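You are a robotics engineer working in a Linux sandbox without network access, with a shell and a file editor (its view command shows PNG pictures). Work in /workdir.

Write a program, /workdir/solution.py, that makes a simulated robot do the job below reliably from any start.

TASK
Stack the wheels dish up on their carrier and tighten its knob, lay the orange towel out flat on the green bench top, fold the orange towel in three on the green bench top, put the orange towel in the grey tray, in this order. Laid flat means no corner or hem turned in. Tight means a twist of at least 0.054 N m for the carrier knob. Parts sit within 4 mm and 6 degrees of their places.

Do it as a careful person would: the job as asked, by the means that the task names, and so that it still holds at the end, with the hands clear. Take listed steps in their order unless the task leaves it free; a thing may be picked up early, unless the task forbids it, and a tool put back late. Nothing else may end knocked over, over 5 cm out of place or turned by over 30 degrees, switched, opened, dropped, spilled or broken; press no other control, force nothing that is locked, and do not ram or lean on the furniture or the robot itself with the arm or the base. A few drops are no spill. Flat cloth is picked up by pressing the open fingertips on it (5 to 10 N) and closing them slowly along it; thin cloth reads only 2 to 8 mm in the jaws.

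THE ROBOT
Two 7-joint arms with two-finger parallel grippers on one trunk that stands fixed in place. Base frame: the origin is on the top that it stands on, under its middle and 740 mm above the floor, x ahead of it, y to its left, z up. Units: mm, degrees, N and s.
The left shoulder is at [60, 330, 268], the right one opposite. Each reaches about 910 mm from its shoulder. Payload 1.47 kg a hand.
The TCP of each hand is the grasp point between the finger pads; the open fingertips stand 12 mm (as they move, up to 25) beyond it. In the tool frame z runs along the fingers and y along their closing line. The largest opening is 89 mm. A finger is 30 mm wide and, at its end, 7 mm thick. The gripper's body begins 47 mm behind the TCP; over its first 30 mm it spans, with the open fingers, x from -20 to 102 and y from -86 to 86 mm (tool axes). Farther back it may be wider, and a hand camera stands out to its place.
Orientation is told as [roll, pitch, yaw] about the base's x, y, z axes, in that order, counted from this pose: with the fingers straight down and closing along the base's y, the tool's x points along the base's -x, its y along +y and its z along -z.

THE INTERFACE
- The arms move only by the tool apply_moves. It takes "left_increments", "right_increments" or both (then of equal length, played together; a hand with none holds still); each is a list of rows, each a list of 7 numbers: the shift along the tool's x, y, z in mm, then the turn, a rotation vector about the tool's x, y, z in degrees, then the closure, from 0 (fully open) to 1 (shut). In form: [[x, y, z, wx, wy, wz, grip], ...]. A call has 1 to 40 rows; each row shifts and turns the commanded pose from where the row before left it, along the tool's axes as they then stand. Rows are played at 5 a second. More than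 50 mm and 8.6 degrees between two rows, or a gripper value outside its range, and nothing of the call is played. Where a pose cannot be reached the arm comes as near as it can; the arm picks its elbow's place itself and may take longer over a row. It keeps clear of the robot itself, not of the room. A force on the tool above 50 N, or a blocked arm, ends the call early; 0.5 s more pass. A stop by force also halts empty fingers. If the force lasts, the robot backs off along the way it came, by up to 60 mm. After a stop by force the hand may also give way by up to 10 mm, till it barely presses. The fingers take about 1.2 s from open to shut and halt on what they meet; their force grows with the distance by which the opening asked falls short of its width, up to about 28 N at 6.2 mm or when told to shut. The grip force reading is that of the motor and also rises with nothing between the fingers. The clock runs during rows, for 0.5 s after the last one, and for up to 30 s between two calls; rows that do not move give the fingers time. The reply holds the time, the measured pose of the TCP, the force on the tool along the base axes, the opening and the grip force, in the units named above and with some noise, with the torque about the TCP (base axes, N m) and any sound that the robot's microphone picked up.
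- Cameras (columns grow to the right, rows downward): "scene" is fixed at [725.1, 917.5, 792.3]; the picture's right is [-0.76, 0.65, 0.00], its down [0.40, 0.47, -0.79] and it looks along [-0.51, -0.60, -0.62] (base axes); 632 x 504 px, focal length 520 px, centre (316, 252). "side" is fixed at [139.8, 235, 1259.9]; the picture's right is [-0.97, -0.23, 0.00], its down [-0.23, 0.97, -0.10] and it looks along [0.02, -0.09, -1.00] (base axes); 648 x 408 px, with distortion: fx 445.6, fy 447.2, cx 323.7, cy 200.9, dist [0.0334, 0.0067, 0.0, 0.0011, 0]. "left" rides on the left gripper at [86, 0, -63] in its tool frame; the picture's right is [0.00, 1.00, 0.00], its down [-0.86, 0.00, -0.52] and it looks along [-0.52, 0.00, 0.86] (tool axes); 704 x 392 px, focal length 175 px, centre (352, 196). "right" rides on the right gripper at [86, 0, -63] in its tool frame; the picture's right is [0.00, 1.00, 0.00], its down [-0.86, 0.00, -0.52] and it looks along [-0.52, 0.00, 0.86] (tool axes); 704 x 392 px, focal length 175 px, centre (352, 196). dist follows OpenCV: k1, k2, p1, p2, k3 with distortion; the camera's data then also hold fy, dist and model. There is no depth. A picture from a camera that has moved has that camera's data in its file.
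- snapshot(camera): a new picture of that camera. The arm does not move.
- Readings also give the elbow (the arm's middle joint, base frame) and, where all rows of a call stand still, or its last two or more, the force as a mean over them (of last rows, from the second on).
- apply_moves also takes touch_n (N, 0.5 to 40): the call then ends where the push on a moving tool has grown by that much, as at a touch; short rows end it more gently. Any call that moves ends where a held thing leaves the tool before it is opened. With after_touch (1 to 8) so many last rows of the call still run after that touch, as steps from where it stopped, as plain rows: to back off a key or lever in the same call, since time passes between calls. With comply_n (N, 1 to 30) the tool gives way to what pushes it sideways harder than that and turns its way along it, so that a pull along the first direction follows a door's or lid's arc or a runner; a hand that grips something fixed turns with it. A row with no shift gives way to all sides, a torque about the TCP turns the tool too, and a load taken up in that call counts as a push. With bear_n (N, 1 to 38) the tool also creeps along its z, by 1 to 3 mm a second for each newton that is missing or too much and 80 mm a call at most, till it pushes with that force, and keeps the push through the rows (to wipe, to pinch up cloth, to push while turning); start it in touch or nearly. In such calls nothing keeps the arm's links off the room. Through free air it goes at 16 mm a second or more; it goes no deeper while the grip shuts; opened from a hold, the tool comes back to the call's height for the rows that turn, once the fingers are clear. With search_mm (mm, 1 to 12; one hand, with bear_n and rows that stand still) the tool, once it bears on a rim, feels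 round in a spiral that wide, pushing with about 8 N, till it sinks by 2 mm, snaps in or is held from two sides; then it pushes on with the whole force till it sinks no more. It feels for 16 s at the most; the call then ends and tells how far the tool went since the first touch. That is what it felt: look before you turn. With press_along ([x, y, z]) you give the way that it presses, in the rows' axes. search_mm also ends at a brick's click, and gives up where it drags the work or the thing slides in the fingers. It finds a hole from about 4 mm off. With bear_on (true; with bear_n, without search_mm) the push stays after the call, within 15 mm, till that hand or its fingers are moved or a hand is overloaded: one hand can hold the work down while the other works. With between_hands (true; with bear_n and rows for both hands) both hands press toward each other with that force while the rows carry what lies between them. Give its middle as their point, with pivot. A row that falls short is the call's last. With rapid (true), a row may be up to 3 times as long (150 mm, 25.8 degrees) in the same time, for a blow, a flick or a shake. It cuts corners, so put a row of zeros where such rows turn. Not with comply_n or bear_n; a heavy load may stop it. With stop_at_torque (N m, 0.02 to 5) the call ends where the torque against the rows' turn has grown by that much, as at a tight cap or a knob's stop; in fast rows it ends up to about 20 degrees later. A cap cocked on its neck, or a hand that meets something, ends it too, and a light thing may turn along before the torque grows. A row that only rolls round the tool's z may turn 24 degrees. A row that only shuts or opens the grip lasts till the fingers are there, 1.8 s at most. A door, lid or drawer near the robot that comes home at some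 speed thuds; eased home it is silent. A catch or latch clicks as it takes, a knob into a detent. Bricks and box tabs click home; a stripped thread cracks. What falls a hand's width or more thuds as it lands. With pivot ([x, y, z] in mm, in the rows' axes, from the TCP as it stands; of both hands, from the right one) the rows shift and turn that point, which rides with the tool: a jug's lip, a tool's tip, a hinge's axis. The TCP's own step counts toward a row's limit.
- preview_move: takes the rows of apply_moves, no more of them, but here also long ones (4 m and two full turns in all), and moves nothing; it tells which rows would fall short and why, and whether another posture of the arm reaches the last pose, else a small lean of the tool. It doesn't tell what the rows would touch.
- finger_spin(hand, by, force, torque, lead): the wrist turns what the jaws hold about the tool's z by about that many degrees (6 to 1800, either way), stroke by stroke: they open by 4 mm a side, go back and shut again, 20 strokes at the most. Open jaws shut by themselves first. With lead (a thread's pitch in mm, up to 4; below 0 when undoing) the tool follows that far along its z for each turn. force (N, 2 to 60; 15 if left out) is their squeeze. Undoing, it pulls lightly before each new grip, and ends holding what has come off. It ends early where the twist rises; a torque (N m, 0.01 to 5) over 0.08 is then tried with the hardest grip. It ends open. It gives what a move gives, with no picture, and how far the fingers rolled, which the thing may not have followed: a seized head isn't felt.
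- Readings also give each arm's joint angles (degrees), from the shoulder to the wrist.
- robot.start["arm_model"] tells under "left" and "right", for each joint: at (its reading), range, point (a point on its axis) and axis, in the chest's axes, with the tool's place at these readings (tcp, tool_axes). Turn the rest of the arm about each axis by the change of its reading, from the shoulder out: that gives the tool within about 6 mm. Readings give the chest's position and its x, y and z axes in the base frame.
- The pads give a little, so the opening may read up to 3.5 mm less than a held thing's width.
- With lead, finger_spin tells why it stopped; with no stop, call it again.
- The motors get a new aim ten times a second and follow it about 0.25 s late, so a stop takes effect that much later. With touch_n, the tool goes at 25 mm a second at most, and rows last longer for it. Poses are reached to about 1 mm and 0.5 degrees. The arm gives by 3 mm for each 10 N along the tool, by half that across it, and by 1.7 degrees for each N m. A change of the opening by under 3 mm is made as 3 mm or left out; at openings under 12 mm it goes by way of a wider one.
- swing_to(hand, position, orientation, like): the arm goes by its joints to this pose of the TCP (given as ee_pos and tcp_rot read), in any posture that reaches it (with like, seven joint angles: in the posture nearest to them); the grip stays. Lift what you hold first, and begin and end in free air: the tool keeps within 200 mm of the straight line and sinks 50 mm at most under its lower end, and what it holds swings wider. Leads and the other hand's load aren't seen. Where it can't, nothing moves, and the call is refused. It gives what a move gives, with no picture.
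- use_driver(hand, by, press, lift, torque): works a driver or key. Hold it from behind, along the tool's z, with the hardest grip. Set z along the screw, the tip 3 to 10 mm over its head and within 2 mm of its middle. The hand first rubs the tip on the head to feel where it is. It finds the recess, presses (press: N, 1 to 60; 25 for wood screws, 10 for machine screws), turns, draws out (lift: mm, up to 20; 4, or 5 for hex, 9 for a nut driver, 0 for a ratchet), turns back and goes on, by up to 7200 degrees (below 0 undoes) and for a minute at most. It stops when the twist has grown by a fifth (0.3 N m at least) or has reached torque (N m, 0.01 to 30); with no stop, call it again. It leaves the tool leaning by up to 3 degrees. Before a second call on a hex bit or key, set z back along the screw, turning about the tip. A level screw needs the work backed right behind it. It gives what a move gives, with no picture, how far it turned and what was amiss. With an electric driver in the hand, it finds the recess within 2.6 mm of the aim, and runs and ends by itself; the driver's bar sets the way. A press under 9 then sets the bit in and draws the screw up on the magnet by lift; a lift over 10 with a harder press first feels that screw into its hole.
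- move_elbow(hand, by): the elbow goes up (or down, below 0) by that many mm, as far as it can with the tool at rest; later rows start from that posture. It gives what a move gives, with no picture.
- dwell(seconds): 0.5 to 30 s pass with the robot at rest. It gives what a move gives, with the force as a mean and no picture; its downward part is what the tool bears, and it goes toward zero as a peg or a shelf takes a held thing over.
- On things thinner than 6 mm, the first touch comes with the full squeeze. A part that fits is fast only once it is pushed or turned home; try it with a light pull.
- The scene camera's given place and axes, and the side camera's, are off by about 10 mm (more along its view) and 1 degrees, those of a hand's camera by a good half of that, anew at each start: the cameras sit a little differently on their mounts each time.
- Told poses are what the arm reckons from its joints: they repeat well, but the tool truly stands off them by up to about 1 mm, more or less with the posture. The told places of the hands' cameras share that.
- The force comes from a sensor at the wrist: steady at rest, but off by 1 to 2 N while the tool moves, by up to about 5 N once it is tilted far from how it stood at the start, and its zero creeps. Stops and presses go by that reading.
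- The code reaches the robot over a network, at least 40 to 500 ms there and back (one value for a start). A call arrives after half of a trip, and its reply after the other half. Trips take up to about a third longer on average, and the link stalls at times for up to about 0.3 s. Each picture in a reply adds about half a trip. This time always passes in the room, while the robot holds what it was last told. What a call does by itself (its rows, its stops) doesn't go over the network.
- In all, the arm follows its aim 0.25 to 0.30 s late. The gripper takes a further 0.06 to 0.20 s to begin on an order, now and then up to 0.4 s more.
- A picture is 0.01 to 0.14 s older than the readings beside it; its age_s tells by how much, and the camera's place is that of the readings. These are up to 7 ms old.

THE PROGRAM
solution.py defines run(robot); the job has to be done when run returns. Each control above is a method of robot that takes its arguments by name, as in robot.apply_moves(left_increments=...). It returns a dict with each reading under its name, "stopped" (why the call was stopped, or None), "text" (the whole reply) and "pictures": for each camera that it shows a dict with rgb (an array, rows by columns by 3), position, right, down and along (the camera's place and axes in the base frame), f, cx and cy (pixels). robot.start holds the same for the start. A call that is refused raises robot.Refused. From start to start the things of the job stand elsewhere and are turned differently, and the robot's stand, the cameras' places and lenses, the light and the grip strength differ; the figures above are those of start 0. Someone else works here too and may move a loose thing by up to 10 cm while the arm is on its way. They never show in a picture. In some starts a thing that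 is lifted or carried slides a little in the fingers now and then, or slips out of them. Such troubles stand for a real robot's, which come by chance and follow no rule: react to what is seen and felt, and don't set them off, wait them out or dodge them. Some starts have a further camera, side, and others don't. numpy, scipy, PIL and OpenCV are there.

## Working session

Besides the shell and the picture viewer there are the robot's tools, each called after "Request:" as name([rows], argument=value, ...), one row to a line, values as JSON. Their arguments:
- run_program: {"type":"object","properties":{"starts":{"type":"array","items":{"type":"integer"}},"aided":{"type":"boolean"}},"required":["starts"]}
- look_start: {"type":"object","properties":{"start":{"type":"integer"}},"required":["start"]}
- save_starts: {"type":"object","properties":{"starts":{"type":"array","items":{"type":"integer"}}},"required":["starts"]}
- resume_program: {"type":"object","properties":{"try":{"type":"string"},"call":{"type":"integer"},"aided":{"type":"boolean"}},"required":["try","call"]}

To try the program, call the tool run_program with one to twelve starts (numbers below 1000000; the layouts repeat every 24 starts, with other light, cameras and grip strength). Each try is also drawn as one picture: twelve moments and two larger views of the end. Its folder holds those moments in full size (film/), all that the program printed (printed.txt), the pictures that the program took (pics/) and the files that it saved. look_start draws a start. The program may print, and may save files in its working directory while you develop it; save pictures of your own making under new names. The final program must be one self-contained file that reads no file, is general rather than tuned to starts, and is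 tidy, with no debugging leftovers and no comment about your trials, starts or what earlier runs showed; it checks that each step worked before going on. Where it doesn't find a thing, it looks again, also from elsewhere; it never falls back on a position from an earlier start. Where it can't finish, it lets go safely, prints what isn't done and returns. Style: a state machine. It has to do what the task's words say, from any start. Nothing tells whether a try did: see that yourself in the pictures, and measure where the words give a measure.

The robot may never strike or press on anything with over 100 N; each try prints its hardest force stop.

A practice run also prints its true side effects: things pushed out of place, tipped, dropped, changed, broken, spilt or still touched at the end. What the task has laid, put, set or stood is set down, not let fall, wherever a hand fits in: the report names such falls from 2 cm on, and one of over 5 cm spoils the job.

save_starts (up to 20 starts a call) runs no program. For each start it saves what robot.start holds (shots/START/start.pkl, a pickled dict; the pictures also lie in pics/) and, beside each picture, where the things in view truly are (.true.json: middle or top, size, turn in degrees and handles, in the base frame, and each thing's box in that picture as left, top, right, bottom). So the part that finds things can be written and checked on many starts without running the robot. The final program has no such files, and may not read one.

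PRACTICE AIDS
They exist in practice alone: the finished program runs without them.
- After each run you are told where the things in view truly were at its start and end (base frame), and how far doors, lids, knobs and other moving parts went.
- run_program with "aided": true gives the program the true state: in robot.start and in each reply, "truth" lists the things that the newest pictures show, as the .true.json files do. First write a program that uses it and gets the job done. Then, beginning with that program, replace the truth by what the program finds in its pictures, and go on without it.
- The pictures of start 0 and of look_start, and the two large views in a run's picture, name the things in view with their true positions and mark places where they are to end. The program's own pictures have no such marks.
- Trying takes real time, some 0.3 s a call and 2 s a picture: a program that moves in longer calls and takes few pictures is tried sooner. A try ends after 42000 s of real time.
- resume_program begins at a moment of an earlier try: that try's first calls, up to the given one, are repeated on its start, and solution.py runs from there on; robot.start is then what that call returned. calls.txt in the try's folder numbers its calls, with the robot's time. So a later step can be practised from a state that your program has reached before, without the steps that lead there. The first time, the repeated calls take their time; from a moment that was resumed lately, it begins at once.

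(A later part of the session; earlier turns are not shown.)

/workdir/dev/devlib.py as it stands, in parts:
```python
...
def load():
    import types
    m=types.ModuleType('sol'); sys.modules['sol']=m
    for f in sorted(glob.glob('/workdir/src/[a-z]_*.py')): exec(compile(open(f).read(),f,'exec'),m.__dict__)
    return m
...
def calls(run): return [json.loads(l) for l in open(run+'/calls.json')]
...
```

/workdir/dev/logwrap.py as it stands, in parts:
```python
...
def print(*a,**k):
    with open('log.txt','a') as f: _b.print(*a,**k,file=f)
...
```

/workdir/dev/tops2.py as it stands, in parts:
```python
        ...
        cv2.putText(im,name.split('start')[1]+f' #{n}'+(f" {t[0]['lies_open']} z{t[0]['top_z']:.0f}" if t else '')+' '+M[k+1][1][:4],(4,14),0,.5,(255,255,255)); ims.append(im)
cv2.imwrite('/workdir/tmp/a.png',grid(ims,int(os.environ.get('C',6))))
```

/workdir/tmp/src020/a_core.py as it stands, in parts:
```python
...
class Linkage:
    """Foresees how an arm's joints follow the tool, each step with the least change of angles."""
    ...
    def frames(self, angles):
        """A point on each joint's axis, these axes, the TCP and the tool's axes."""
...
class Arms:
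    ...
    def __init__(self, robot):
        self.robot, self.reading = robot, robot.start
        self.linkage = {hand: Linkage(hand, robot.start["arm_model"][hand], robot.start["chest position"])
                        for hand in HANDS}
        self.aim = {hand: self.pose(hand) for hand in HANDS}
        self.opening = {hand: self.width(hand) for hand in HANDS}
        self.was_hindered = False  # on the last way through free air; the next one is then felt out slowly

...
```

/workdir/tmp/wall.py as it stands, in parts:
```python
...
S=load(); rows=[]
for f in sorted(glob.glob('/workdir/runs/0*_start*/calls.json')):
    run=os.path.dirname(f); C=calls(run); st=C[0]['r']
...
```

```bash
cd /workdir; ls -t dev | head -40; ls runs | tail -14; ls runs/020_start121; tail -c 1500 runs/020_start121/printed.txt
```

```text
tops2.py
lifts.py
fakebot.py
devlib.py
vis.py
sn.py
turns.py
x11.py
build.sh
rs.py
replay.py
states.py
parts.py
slips.py
knob.py
tuck.py
foldmove.py
held.py
tale.py
x10.py
dry.py
plan.py
x9.py
xv.sh
xb.sh
mounts.json
resume.py
corner.py
story.py
at.py
x8.py
dryall.sh
short.py
ear.py
stowpics.py
ops.py
dryx.py
x7.py
pinch.py
spin.py
019_start97
019_start99
020_start104
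020_start105
020_start106
020_start108
020_start109
020_start110
020_start111
020_start112
020_start114
020_start115
020_start121
020_start124
calls.json
calls.txt
film
film.png
log.txt
pics
printed.txt
solution.py
states.pkl
```

```bash
cd /workdir; cat dev/devlib.py | head -80; cat dev/show.py; head -c 1500 runs/020_start121/log.txt; echo; python3 -c "
import json
d=json.load(open('runs/020_start121/calls.json'))
print(type(d), len(d))
print(str(d[5])[:1500] if isinstance(d,list) else list(d)[:10])
"
```

```text
import sys,glob,json,os,pickle,numpy as np,cv2
np.set_printoptions(precision=1,suppress=True,linewidth=200)
def load():
    import types
    m=types.ModuleType('sol'); sys.modules['sol']=m
    for f in sorted(glob.glob('/workdir/src/[a-z]_*.py')): exec(compile(open(f).read(),f,'exec'),m.__dict__)
    return m
def pic(f):
    d=json.load(open(f[:-4]+'.json')); d={k:(np.array(v) if isinstance(v,list) else v) for k,v in d.items()}; d['rgb']=cv2.imread(f)[:,:,::-1].copy(); return d
def calls(run): return [json.loads(l) for l in open(run+'/calls.json')]
def shots(run):
    """(file, camera, last reading, truth, call number) for each snapshot of a run"""
    fs=[f for f in sorted(glob.glob(run+'/pics/*.png'),key=lambda f:int(os.path.basename(f).split('_')[0])) if '/000_' not in f]; out=[];k=0
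    for c in calls(run):
        if 'left_ee_pos' in c['r']: last=c['r']
        if c['name']=='snapshot' and k<len(fs):
            out.append((fs[k],c['kw']['camera'],last,c['r'].get('truth'),c['n'])); k+=1
    return out
def layout(s):
    th={}
    for f in glob.glob(f'/workdir/shots/{s}/pics/*.true.json'):
        for t in json.load(open(f))['things']:
            t.pop('box',None); th[json.dumps(t)]=t
    return list(th.values())
def grid(ims,cols):
    H=max(i.shape[0] for i in ims);W=max(i.shape[1] for i in ims)
    M=np.zeros((-(-len(ims)//cols)*H,cols*W,3),np.uint8)
    for k,i in enumerate(ims): M[k//cols*H:k//cols*H+i.shape[0],k%cols*W:k%cols*W+i.shape[1]]=i
    return M
def states(run):
    L=[]
    with open(run+'/states.pkl','rb') as f:
        while True:
            try: L.append(pickle.load(f))
            except EOFError: return L
import sys; sys.path.insert(0,'/workdir/dev')
from devlib import *
run=glob.glob('/workdir/runs/'+sys.argv[1])[0]; a,b=int(sys.argv[2]),int(sys.argv[3]); hs=sys.argv[4] if len(sys.argv)>4 else 'lr'; J='j' in hs
I=lambda v:'['+' '.join('%.0f'%x for x in v)+']'
F=lambda v:'['+' '.join('%.1f'%x for x in v)+']'
for c in calls(run):
    if not a<=c['n']<=b: continue
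    r=c['r']; kw={k:(len(v) if 'incr' in k else v) for k,v in c['kw'].items()}; kw=' '.join(f"{k.replace('_increments','')}={v}" for k,v in kw.items())
    if c['name']=='snapshot':
        print(c['n'],'snap',kw,[ (t['name'][-7:],I(t['centre']),t.get('tilt'),t.get('yaw')) for t in r.get('truth',[]) if 'centre' in t and 'tray' not in t['name'] and 'towel' not in t['name']] if 't' in hs else '',
              [([I(p) for p in t['own_corners']],t['lies_open'],t['top_z']) for t in r.get('truth',[]) if 'towel' in t['name']] if 'c' in hs else ''); continue
    o=f"{c['n']} t={r['clock']:.0f} {c['name'][:6]} {kw}"
    for h in('left','right'):
        if h[0] in hs and (h in kw or c['name']!='apply_moves'): o+=f" |{h[0]} {F(r[h+'_ee_pos'])} {I(r[h+'_tcp_rot'])} w{r[h+'_gripper_width']}"+(f" J{I(r[h+'_joint angles'])} E{I(r[h+'_elbow'])}" if J else f" F{F(r[h+'_contact_force'])} Tz{r[h+'_wrist_torque'][2]} g{r[h+'_finger_force']:.0f}")
    print(o,(r['stopped'] or '')[:70], '; '.join(l[:200] for l in r['text'].split('\n') if not l.startswith(('left_','right_','chest','clock','stopped','hardest','stops so')) and 'joints allow' not in l))
DEV SURVEY 0 0.0 0 None
DEV CHECK_CARRIER 25 42.7 0 [231.4657933  -98.40952198]
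DEV make way right -132
DEV PICK_PART 28 49.9 0 [230.76871584 -98.5668873 ]
DEV BRING_OVER_ROD 35 60.5 0 [230.76871584 -98.5668873 ]
DEV slid 0.18810903235770315 [359.14178117 262.40498728]
DEV THREAD_WHEEL 38 65.3 0 [230.1409765  -98.19370003]
DEV CHECK_CARRIER 42 77.1 0 [230.1409765  -98.19370003]
DEV PICK_PART 44 78.5 1 [230.63501922 -98.41276122]
DEV BRING_OVER_ROD 51 88.7 1 [230.63501922 -98.41276122]
DEV slid 0.28578197068573663 [359.19140506 261.64482373]
DEV THREAD_WHEEL 54 96.0 1 [230.52627256 -98.3780062 ]
DEV CHECK_CARRIER 58 106.6 1 [230.52627256 -98.3780062 ]
DEV PICK_PART 60 108.0 2 [230.95421111 -98.28365466]
DEV BRING_OVER_ROD 67 118.4 2 [230.95421111 -98.28365466]
DEV slid 0.1436701724494107 [359.21139882 256.22336393]
DEV THREAD_WHEEL 70 126.0 2 [230.79249772 -98.28164084]
DEV CHECK_CARRIER 74 135.1 2 [230.79249772 -98.28164084]
DEV PICK_PART 76 136.3 3 [230.78917373 -98.3368283 ]
DEV BRING_OVER_ROD 83 147.1 3 [230.78917373 -98.3368283 ]
DEV slid 0.026679409026106462 [359.20119739 258.35014514]
DEV THREAD_WHEEL 86 152.8 3 [231.43599727 -98.25522538]
DEV CHECK_CARRIER 89 176.0 3 [231.43599727 -98.25522538]
DEV PICK_PART 91 177.3 4 [233.42561247 -95.76437423]
DEV bore [-1.5  0.4] 0.47
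DEV SET_ASIDE 99 187.4 4 [233.42561247 -95.76437423]
DEV CHECK_CARRIER 103 197.7 4 [233.42561247 -95.76437423]
DEV PICK_PART 105 199.7 4 [233.52487204 -95.4196889 ]
DEV bore [-1.1  0.8] 0.34
DEV BRINGTraceback (most recent call last):
  File "<string>", line 3, in <module>
    d=json.load(open('runs/020_start121/calls.json'))
    return loads(fp.read(),
        cls=cls, object_hook=object_hook,
        parse_float=parse_float, parse_int=parse_int,
        parse_constant=parse_constant, object_pairs_hook=object_pairs_hook, **kw)
    return _default_decoder.decode(s)
           ~~~~~~~~~~~~~~~~~~~~~~~^^^
    raise JSONDecodeError("Extra data", s, end)
json.decoder.JSONDecodeError: Extra data: line 2 column 1 (char 4463)
```

```bash
cd /workdir; python3 dev/show.py 020_start121 1 999 rj | tail -42 | cut -c1-330; python3 - <<'E'
import pickle,numpy as np
np.set_printoptions(precision=2,suppress=True,linewidth=200)
s=pickle.load(open('/workdir/shots/0/start.pkl','rb'))
for h in ('left','right'):
    m=s['arm_model'][h]
    print(h, m['at'], m['range'])
    print(np.array(m['point'])); print(np.array(m['axis']))
E
```

```text
346 t=798 apply_ right=6 rapid=True |r [261.6 -513.0 88.3] [-0 0 -81] w34.0 J[-18 -28 -28 166 -20 41 -127] E[-37 -325 549]  
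347 snap camera=right  
348 t=801 apply_ right=9 |r [262.5 -514.9 33.2] [-0 0 -80] w35.1 J[-14 -13 -33 168 -18 24 -129] E[33 -352 564]  
349 t=802 apply_ right=1 |r [262.0 -515.3 33.7] [0 0 -80] w34.0 J[-14 -13 -33 168 -17 24 -130] E[31 -352 563]  
350 t=804 apply_ right=1 |r [262.4 -515.2 33.7] [0 0 -80] w34.0 J[-14 -13 -33 168 -17 24 -130] E[30 -352 563]  
351 t=811 apply_ right=5 |r [262.8 -515.0 34.2] [0 -0 -81] w3.6 J[-14 -13 -33 168 -18 24 -130] E[29 -351 563]  
352 t=813 apply_ right=5 |r [254.2 -509.7 122.1] [0 -0 -81] w2.8 J[-19 -37 -26 165 -20 50 -127] E[-77 -308 531]  
353 t=814 move_e hand=right by=250 |r [254.5 -509.7 122.2] [0 0 -81] w2.8 J[-27 -35 -17 165 -13 49 -132] E[-59 -287 538]  right hand out of reach, approached as far as the arm can: row 1
354 t=816 apply_ right=4 |r [248.3 -504.5 200.0] [-6 1 -81] w2.8 J[-27 -39 -11 154 -11 70 -130] E[-75 -273 527]  
355 t=817 move_e hand=right by=250 |r [248.3 -504.5 200.1] [-6 1 -81] w2.8 J[-27 -39 -11 154 -11 70 -130] E[-75 -273 527]  right hand out of reach, approached as far as the arm can: row 1
356 t=818 apply_ right=5 |r [228.7 -490.3 304.3] [-12 2 -81] w2.8 J[-25 -42 -8 138 -11 94 -129] E[-84 -270 522]  
357 t=820 move_e hand=right by=250 |r [228.7 -490.3 304.2] [-12 2 -81] w2.8 J[-25 -41 -8 138 -11 94 -129] E[-83 -271 522]  right hand out of reach, approached as far as the arm can: row 1
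358 t=821 apply_ right=4 |r [208.3 -477.7 389.6] [-12 2 -81] w2.8 J[-25 -42 -6 124 -10 108 -131] E[-85 -267 520]  
359 t=827 swing_ hand=left position=[219.039366646436, 766.9570686654474, 240.0] orientation=[0.0, 0.0, -109.99999999999997] like=[-137.48934258241286, 0.0, 67.48934258241286, 117.0, 0.0, 63.0, 0.0] |r [208.4 -477.5 390.0] [-12 2 -81] w2.8 J[-25 -42 -6 124 -10 108 -131] E[-85 -268 520]  
360 t=836 apply_ right=40 |r [322.4 82.3 271.4] [-0 -0 10] w2.8 J[22 3 36 107 -2 70 -131] E[100 -280 559]  
361 t=840 apply_ right=17 |r [158.5 220.1 28.7] [-0 -0 35] w2.8 J[49 39 35 106 -31 46 -115] E[181 -147 469]  
362 t=843 apply_ right=5 |r [157.5 220.0 97.2] [-0 0 35] w34.0 J[45 32 40 104 -25 53 -118] E[169 -172 495]  
363 t=849 apply_ right=21 rapid=True |r [358.2 -640.0 239.3] [0 0 134] w34.0 J[-24 -8 -20 124 -3 64 2] E[57 -349 565]  
364 t=851 swing_ hand=left position=[358.7030992973688, 639.31611414562, 240.0] orientation=[0.0, 0.0, -133.99999999999997] like=[-46.0, 0.0, 0.0, 117.0, 0.0, 63.0, 0.0] |r [358.7 -639.7 239.3] [0 0 134] w34.0 J[-24 -8 -20 124 -3 64 2] E[57 -349 565]  
365 t=854 apply_ left=8 rapid=True  
366 t=856 move_e hand=left by=250 |r [358.9 -639.7 239.6] [0 0 134] w34.0 J[-24 -8 -20 124 -3 64 2] E[57 -349 565]  left hand out of reach, approached as far as the arm can: row 1
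367 t=857 apply_ left=3 rapid=True  
368 snap camera=left  
369 t=862 apply_ left=11 rapid=True  
370 t=867 apply_ right=15 rapid=True |r [237.0 67.9 85.1] [0 -8 9] w34.0 J[35 6 32 138 -17 34 -108] E[104 -264 555]  
371 t=871 apply_ left=12 rapid=True  
372 snap camera=left  
373 t=874 apply_ left=8 right=8 |r [238.6 71.5 28.2] [0 -8 9] w34.4 J[38 16 27 138 -31 26 -97] E[144 -232 536]  
374 t=875 apply_ left=1 right=1 |r [238.6 71.6 28.2] [0 -8 9] w34.4 J[38 16 27 138 -31 26 -97] E[144 -232 536]  
375 t=878 apply_ left=5 right=5 |r [238.8 72.5 29.8] [0 -8 9] w7.6 J[39 16 27 138 -32 27 -97] E[144 -233 537]  
376 t=884 apply_ left=20 right=20 |r [174.5 117.6 388.6] [12 -12 -2] w4.1 J[46 -16 29 110 -1 70 -105] E[15 -341 562]  
377 t=887 apply_ left=39 right=39 touch_n=2.0 |r [142.1 117.8 387.4] [12 -12 -2] w4.1 J[48 -18 31 111 -0 70 -101] E[8 -347 561] stopped in row 13 (left hand): the force on the tool changed by as muc 
378 t=893 apply_ left=6 right=6 |r [127.3 131.7 405.7] [0 0 10] w4.1 J[48 -0 33 88 0 92 -109] E[66 -280 561]  
379 t=894 move_e hand=left by=250 |r [127.6 131.4 405.5] [0 0 10] w4.1 J[48 -1 33 88 0 92 -109] E[66 -280 561]  left hand out of reach, approached as far as the arm can: row 1
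380 t=896 apply_ left=4 right=4 |r [101.0 147.4 405.7] [4 7 27] w4.1 J[49 4 34 84 6 94 -124] E[80 -263 557]  
381 t=897 move_e hand=left by=250 |r [101.1 147.3 405.8] [4 7 27] w4.1 J[49 4 34 84 6 94 -124] E[80 -263 557]  left hand out of reach, approached as far as the arm can: row 1
382 t=905 apply_ left=35 right=35 |r [368.6 -70.3 32.6] [1 -0 -25] w4.3 J[29 10 11 144 -4 26 -112] E[143 -273 548]  
383 t=909 apply_ left=5 right=5 |r [365.7 -73.2 98.6] [0 0 -25] w34.0 J[28 -1 12 142 1 39 -116] E[95 -299 562]  
384 t=910 dwell seconds=1.0 |r [365.8 -73.3 98.4] [0 0 -25] w34.0 J[28 -1 12 142 1 39 -116] E[95 -299 562]  
385 t=913 apply_ left=5  
386 t=915 apply_ right=5 |r [366.4 -73.3 168.3] [0 0 -25] w58.0 J[28 -9 11 137 3 52 -117] E[58 -319 565]  
387 t=918 apply_ left=12 right=12 rapid=True |r [360.4 -639.0 239.1] [-0 -0 134] w58.0 J[-23 -8 -22 123 -3 64 2] E[58 -351 565]  
left [-85.99, -15.21, 0.22, 120.18, 0.26, 75.1, 94.18] [[-175.0, 175.0], [-116.0, 118.0], [-175.0, 175.0], [-3.0, 181.0], [-175.0, 175.0], [-95.0, 178.0], [-175.0, 175.0]]
[[ 60.  330.    0. ]
 [ 60.  330.    0. ]
 [ 54.6 253.3 282.8]
 [ 58.4 303.8 296.5]
 [ 84.2 653.8 283. ]
 [ 84.2 653.8 283. ]
 [ 90.1 729.4 185.9]]
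[[ 0.    0.   -1.  ]
 [-1.    0.07  0.  ]
 [ 0.02  0.26 -0.96]
 [-1.    0.07  0.  ]
 [-0.07 -0.96  0.26]
 [-1.    0.07 -0.  ]
 [-0.    0.    1.  ]]
right [35.13, 11.76, 7.38, 87.4, -1.57, 80.94, -137.38] [[-175.0, 175.0], [-116.0, 118.0], [-175.0, 175.0], [-3.0, 181.0], [-175.0, 175.0], [-95.0, 178.0], [-175.0, 175.0]]
[[  60.  -330.     0. ]
 [  60.  -330.     0. ]
 [ 108.8 -295.6  286.9]
 [ 146.6 -260.8  276.3]
 [ 406.   -25.2  298.9]
 [ 406.   -25.2  298.9]
 [ 462.    26.2  201.9]]
[[ 0.    0.    1.  ]
 [-0.58  0.82  0.  ]
 [ 0.17  0.12  0.98]
 [-0.67  0.74  0.03]
 [ 0.73  0.67 -0.16]
 [-0.68  0.74 -0.  ]
 [ 0.   -0.   -1.  ]]
```

```bash
cd /workdir; python3 dev/show.py 020_start105 342 349 rj | cut -c1-420; python3 - <<'E'
import sys; sys.path.insert(0,'/workdir/dev')
from devlib import *
from collections import Counter
import re
C=Counter()
for run in sorted(glob.glob('/workdir/runs/0*')):
    if not os.path.exists(run+'/calls.json'): continue
    for c in calls(run):
        t=c['r'].get('text','')
        for l in t.split('\n'):
            if 'wall' in l or 'touch' in l and 'arm' in l: C[re.sub(r'[-\d.]+','#',l)[:160]]+=1
for k,v in C.most_common(20): print(v,k)
E
```

```text
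342 t=718 apply_ right=26 |r [223.4 -449.1 34.1] [-6 10 -123] w5.2 J[-30 -23 -17 176 4 34 -106] E[-8 -309 557]  
343 t=721 apply_ right=6 |r [222.4 -454.4 35.3] [-6 8 -123] w16.4 J[1 -34 -60 174 -37 41 -78] E[-83 -377 525] stopped in row 1 (right hand): the arm was blocked (forearm on somethi the right forearm leant on something, up to 153 N
344 t=723 move_e hand=right by=250 |r [222.3 -454.7 35.3] [-6 8 -123] w16.4 J[-16 -26 -37 175 -15 36 -93] E[-37 -336 549]  right hand out of reach, approached as far as the arm can: row 1
345 t=724 apply_ right=2 |r [222.2 -454.7 82.3] [-6 8 -123] w54.2 J[-19 -40 -32 173 -16 51 -90] E[-94 -306 522]  
346 t=725 move_e hand=right by=250 |r [222.3 -454.7 82.0] [-6 8 -123] w54.2 J[-24 -38 -26 173 -10 50 -94] E[-80 -293 528]  right hand out of reach, approached as far as the arm can: row 1
347 t=726 apply_ right=1 |r [221.5 -454.1 104.6] [-6 8 -123] w54.2 J[-24 -43 -24 171 -10 57 -92] E[-98 -282 516]  the right forearm leant on something, up to 22 N
348 t=729 apply_ right=5 rapid=True |r [323.9 -472.4 259.8] [0 0 -111] w54.2 J[-14 -36 -12 143 -7 73 -90] E[-70 -309 535]  the right forearm leant on something, up to 23 N
349 snap camera=right  
```

```bash
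cd /workdir; cat > dev/leans.py <<'E'
import sys; sys.path.insert(0,'/workdir/dev')
from devlib import *
import re
I=lambda v:'['+' '.join('%.0f'%x for x in v)+']'
for run in sorted(glob.glob('/workdir/runs/'+sys.argv[1])):
    if not os.path.exists(run+'/calls.json'): continue
    last=None
    for c in calls(run):
        r=c['r']; t=r.get('text','')
        m=re.search(r'the (left|right) ([a-z \']+?) (leant|struck|hit)[^\n]*?up to (\d+) N',t)
        if m:
            h=m.group(1)
            print(run[-12:],c['n'],c['name'][:6],h,m.group(2),m.group(4),'N',I(r[h+'_ee_pos']),'J',I(last[h+'_joint angles'][:4]),'->',I(r[h+'_joint angles'][:4]),'E',I(r[h+'_elbow']))
        if 'left_ee_pos' in r: last=r
E
python3 dev/leans.py '0*'
```

```text
s/005_start1 61 apply_ left upper arm 37 N [203 182 125] J [-33 1 56 143] -> [-13 -47 42 164] E [-116 255 496]
/005_start12 428 apply_ left upper arm 43 N [257 180 134] J [12 -9 23 140] -> [35 -53 22 177] E [-120 432 482]
/005_start12 429 apply_ left upper arm 58 N [256 180 140] J [35 -53 22 177] -> [35 -54 21 175] E [-120 434 481]
/005_start12 430 apply_ left upper arm 39 N [256 180 140] J [35 -54 21 175] -> [35 -54 21 175] E [-120 434 482]
/005_start12 431 apply_ left upper arm 41 N [258 180 141] J [35 -54 21 175] -> [35 -53 21 175] E [-120 431 483]
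/005_start12 432 apply_ left upper arm 61 N [256 183 145] J [35 -53 21 175] -> [39 -53 15 174] E [-106 446 486]
/005_start12 449 apply_ left upper arm 200 N [217 250 114] J [13 -5 22 148] -> [32 -53 15 176] E [-121 425 484]
/005_start12 450 apply_ left upper arm 58 N [215 252 112] J [32 -53 15 176] -> [32 -53 15 176] E [-122 426 484]
/005_start12 451 apply_ left upper arm 31 N [215 252 112] J [32 -53 15 176] -> [32 -53 15 176] E [-121 426 484]
/005_start12 452 apply_ left upper arm 13 N [364 450 321] J [32 -53 15 176] -> [-15 -30 -5 129] E [-39 309 548]
/005_start16 7 apply_ left upper arm 64 N [258 317 297] J [50 -22 -12 123] -> [33 -62 -17 148] E [-127 470 452]
/005_start16 8 apply_ left upper arm 19 N [258 317 297] J [33 -62 -17 148] -> [33 -62 -17 148] E [-127 470 452]
/005_start16 9 apply_ left upper arm 6 N [258 317 297] J [33 -62 -17 148] -> [33 -62 -17 148] E [-127 470 452]
/005_start16 10 apply_ left upper arm 22 N [330 451 320] J [33 -62 -17 148] -> [9 -40 -23 133] E [-88 375 522]
/005_start19 86 apply_ left upper arm 67 N [205 172 165] J [31 -24 20 146] -> [37 -55 10 168] E [-112 448 480]
/005_start19 97 apply_ left upper arm 55 N [262 74 199] J [-18 -49 58 140] -> [-14 -50 55 144] E [-128 237 479]
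/005_start19 98 apply_ left upper arm 12 N [261 74 199] J [-14 -50 55 144] -> [-14 -50 55 144] E [-128 237 479]
s/005_start3 36 apply_ left upper arm 16 N [266 202 158] J [20 -15 12 145] -> [37 -56 14 174] E [-120 449 474]
s/005_start3 37 apply_ left upper arm 56 N [265 203 166] J [37 -56 14 174] -> [40 -56 10 173] E [-111 461 474]
s/005_start3 280 apply_ left upper arm 59 N [141 71 183] J [-2 -43 57 142] -> [1 -42 54 143] E [-115 290 506]
s/005_start3 300 apply_ left upper arm 34 N [170 86 205] J [-35 -13 60 150] -> [-5 -45 46 145] E [-118 276 501]
s/005_start3 309 apply_ left upper arm 98 N [276 80 275] J [-38 -52 49 124] -> [-28 -60 51 132] E [-129 181 443]
s/005_start3 349 apply_ left upper arm 27 N [150 75 204] J [-30 7 67 140] -> [-5 -47 50 144] E [-126 274 494]
s/005_start3 350 apply_ left upper arm 8 N [150 75 204] J [-5 -47 50 144] -> [-5 -47 49 144] E [-126 274 494]
s/005_start3 351 apply_ left upper arm 5 N [150 75 204] J [-5 -47 49 144] -> [-5 -47 49 144] E [-126 274 494]
s/005_start3 352 apply_ left upper arm 9 N [330 450 321] J [-5 -47 49 144] -> [-58 -41 24 133] E [-4 187 521]
s/005_start3 360 apply_ left upper arm 61 N [253 123 151] J [-30 -56 48 149] -> [0 -44 40 160] E [-117 296 505]
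s/005_start8 320 apply_ left upper arm 19 N [262 162 130] J [-6 -36 54 164] -> [-4 -47 45 163] E [-127 280 494]
s/005_start8 321 apply_ left upper arm 58 N [260 163 137] J [-4 -47 45 163] -> [1 -45 39 163] E [-118 299 505]
s/005_start8 349 apply_ left upper arm 85 N [262 236 149] J [1 -24 9 148] -> [11 -50 14 168] E [-130 354 496]
s/005_start8 350 apply_ left upper arm 61 N [264 238 161] J [11 -50 14 168] -> [10 -50 13 166] E [-130 353 496]
s/005_start8 351 apply_ left upper arm 29 N [264 238 161] J [10 -50 13 166] -> [10 -50 13 166] E [-130 353 496]
s/005_start8 352 apply_ left upper arm 8 N [365 451 320] J [10 -50 13 166] -> [-17 -29 -3 129] E [-35 304 549]
s/006_start0 87 apply_ left forearm 17 N [184 525 116] J [-27 -35 -27 171] -> [-26 -42 -25 169] E [-95 278 517]
s/006_start0 88 apply_ left forearm 5 N [155 -82 74] J [-26 -42 -25 169] -> [42 12 32 131] E [120 239 545]
/006_start17 84 apply_ left forearm 62 N [126 449 90] J [-35 -41 -30 173] -> [-35 -42 -29 172] E [-86 258 517]
/006_start17 85 apply_ left forearm 13 N [414 167 75] J [-35 -42 -29 172] -> [12 5 3 140] E [135 311 556]
/007_start41 32 apply_ right upper arm 5 N [216 -135 235] J [72 -44 -11 125] -> [70 -48 -15 153] E [10 -506 503]
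s/015_start3 55 apply_ right forearm 46 N [204 -518 83] J [-32 -22 -33 178] -> [-36 -40 -24 176] E [-77 -258 522]
016_start102 1104 apply_ right upper arm 81 N [250 -105 109] J [172 38 -141 160] -> [170 45 -118 158] E [-118 -251 493]
016_start102 1108 apply_ right upper arm 81 N [247 -105 132] J [174 40 -121 158] -> [175 44 -126 156] E [-115 -273 502]
016_start102 1109 apply_ right upper arm 11 N [256 -106 151] J [175 44 -126 156] -> [170 48 -125 154] E [-127 -254 487]
016_start102 1110 move_e right upper arm 8 N [256 -106 151] J [170 48 -125 154] -> [175 44 -129 154] E [-114 -275 503]
016_start102 1124 apply_ right upper arm 24 N [176 38 211] J [142 35 -88 105] -> [175 44 -115 132] E [-122 -265 494]
016_start102 1127 apply_ right upper arm 44 N [189 34 216] J [174 44 -115 132] -> [173 43 -116 132] E [-115 -261 498]
/016_start98 232 apply_ right forearm 88 N [261 -600 262] J [-175 42 137 137] -> [-174 43 134 135] E [-107 -387 508]
/016_start98 254 apply_ right forearm 36 N [245 -623 257] J [-174 34 130 132] -> [-173 44 130 134] E [-115 -391 501]
/016_start98 255 apply_ right forearm 31 N [245 -623 257] J [-173 44 130 134] -> [-173 44 130 134] E [-115 -391 501]
/016_start98 256 apply_ right forearm 5 N [245 -623 257] J [-173 44 130 134] -> [-173 44 130 134] E [-115 -391 501]
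/016_start98 257 apply_ right forearm 5 N [461 -275 305] J [-173 44 130 134] -> [-105 29 126 118] E [72 -451 540]
/016_start98 272 apply_ right forearm 35 N [246 -629 259] J [-172 32 128 130] -> [-175 42 131 134] E [-106 -383 509]
/016_start98 290 apply_ right forearm 85 N [242 -625 258] J [-175 33 130 132] -> [-175 44 131 134] E [-113 -385 504]
/016_start98 291 apply_ right forearm 43 N [244 -624 258] J [-175 44 131 134] -> [-175 44 131 135] E [-113 -385 504]
/016_start98 292 apply_ right forearm 42 N [244 -624 258] J [-175 44 131 135] -> [-175 44 131 135] E [-113 -385 504]
/016_start98 293 apply_ right forearm 42 N [384 -219 307] J [-175 44 131 135] -> [-130 30 156 129] E [9 -425 545]
/016_start98 312 apply_ right forearm 88 N [246 -621 255] J [-174 35 129 132] -> [-173 44 130 135] E [-115 -392 501]
/016_start98 313 apply_ right forearm 43 N [246 -621 256] J [-173 44 130 135] -> [-173 44 130 135] E [-115 -392 501]
/016_start98 314 apply_ right forearm 6 N [246 -621 256] J [-173 44 130 135] -> [-173 44 130 135] E [-115 -392 501]
/016_start98 315 apply_ right forearm 6 N [460 -265 305] J [-173 44 130 135] -> [-103 29 125 118] E [76 -451 539]
/016_start98 330 apply_ right forearm 47 N [244 -628 258] J [-172 32 128 130] -> [-175 42 130 134] E [-107 -386 508]
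/016_start98 348 apply_ right forearm 62 N [246 -624 257] J [-171 32 128 130] -> [-175 42 131 134] E [-106 -383 509]
/016_start98 370 apply_ right forearm 54 N [248 -622 257] J [-172 40 128 133] -> [-172 45 129 134] E [-116 -397 498]
/016_start98 371 apply_ right forearm 40 N [247 -622 257] J [-172 45 129 134] -> [-172 45 129 134] E [-116 -397 498]
/016_start98 372 apply_ right forearm 10 N [247 -622 257] J [-172 45 129 134] -> [-172 45 129 134] E [-116 -397 498]
/016_start98 373 apply_ right forearm 9 N [461 -264 306] J [-172 45 129 134] -> [-102 29 124 118] E [79 -454 538]
/016_start98 386 apply_ right forearm 58 N [244 -628 260] J [-172 32 128 130] -> [-175 42 131 134] E [-106 -383 510]
/016_start98 404 apply_ right forearm 69 N [254 -624 257] J [-175 33 130 132] -> [-174 42 130 134] E [-103 -389 510]
/016_start98 426 apply_ right forearm 76 N [257 -622 260] J [-174 34 130 132] -> [-171 43 130 133] E [-106 -398 505]
/016_start98 444 apply_ right forearm 76 N [241 -617 257] J [-174 41 131 134] -> [-175 44 132 135] E [-114 -384 504]
/016_start98 445 apply_ right forearm 45 N [242 -617 257] J [-175 44 132 135] -> [-175 44 132 135] E [-114 -384 504]
/016_start98 446 apply_ right forearm 7 N [242 -617 257] J [-175 44 132 135] -> [-175 44 132 135] E [-114 -384 504]
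/016_start98 447 apply_ right forearm 7 N [409 -229 307] J [-175 44 132 135] -> [-115 30 142 125] E [41 -446 542]
/016_start98 462 apply_ right forearm 68 N [247 -625 257] J [-170 33 127 130] -> [-175 42 131 134] E [-107 -386 508]
020_start105 343 apply_ right forearm 153 N [222 -454 35] J [-30 -23 -17 176] -> [1 -34 -60 174] E [-83 -377 525]
020_start105 347 apply_ right forearm 22 N [222 -454 105] J [-24 -38 -26 173] -> [-24 -43 -24 171] E [-98 -282 516]
020_start105 348 apply_ right forearm 23 N [324 -472 260] J [-24 -43 -24 171] -> [-14 -36 -12 143] E [-70 -309 535]
020_start109 225 apply_ right forearm 42 N [230 -472 44] J [-19 -29 -42 181] -> [-16 -34 -40 179] E [-75 -326 533]
020_start121 320 apply_ right forearm 26 N [207 -470 290] J [-25 -39 -8 138] -> [-32 -46 -12 142] E [-94 -247 509]
020_start124 255 apply_ right forearm 23 N [221 -428 287] J [-27 -43 -3 142] -> [-31 -46 -15 144] E [-100 -251 507]
020_start124 256 move_e right forearm 21 N [221 -427 287] J [-31 -46 -15 144] -> [-41 -45 -7 144] E [-72 -223 512]
020_start124 257 apply_ right forearm 18 N [150 -488 289] J [-41 -45 -7 144] -> [-47 -53 -13 145] E [-86 -190 486]
```

```bash
cd /workdir; cat > dev/wallfit.py <<'E'
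import sys; sys.path.insert(0,'/workdir/dev')
from devlib import *
import re
m=load()
s=pickle.load(open('/workdir/shots/0/start.pkl','rb'))
L={h:m.Linkage(h,s['arm_model'][h],s['chest position']) for h in m.HANDS}
D=[]
for run in sorted(glob.glob('/workdir/runs/0*')):
    if not os.path.exists(run+'/calls.json'): continue
    for c in calls(run):
        r=c['r']; t=r.get('text','')
        if 'left_ee_pos' not in r: continue
        for h in m.HANDS:
            if r[h+'_elbow'][0]>-55: continue
            k=re.search(r'the '+h+r' ([a-z \']+?) (leant|struck|hit)[^\n]*?up to (\d+) N',t)
            P,A,_,_=L[h].frames(np.array(r[h+'_joint angles']))
            D.append((run[-12:],c['n'],h,k.group(1) if k else '',P[3],A[3],P[5],'blocked' in (r['stopped'] or '')))
pickle.dump(D,open('/workdir/tmp/wall.pkl','wb'))
import cv2
im=np.full((640,1300,3),255,np.uint8)
for j,h in enumerate(m.HANDS):
    X=lambda a:int(j*650+325+300*a); Y=lambda x:int(20+(-x-50)*7)
    for x in range(-50,-136,-10): cv2.line(im,(X(-1),Y(x)),(X(1),Y(x)),(220,220,220)); cv2.putText(im,str(x),(X(-1.08),Y(x)),0,0.35,(0,0,0))
    for a in np.arange(-1,1.01,.25): cv2.line(im,(X(a),Y(-50)),(X(a),Y(-135)),(220,220,220)); cv2.putText(im,'%.2f'%a,(X(a)-10,632),0,0.35,(0,0,0))
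    for d in sorted(D,key=lambda d:d[3]):
        if d[2]!=h: continue
        col={'':(0,160,0),'forearm':(0,0,255),'upper arm':(255,0,0)}[d[3]]
        cv2.circle(im,(X(d[5][0]),Y(d[4][0])),4 if d[3] else 2,col,-1 if d[7] or not d[3] else 1)
cv2.imwrite('/workdir/tmp/a.png',im)
print(len(D))
E
python3 dev/wallfit.py
```

```text
3864
```

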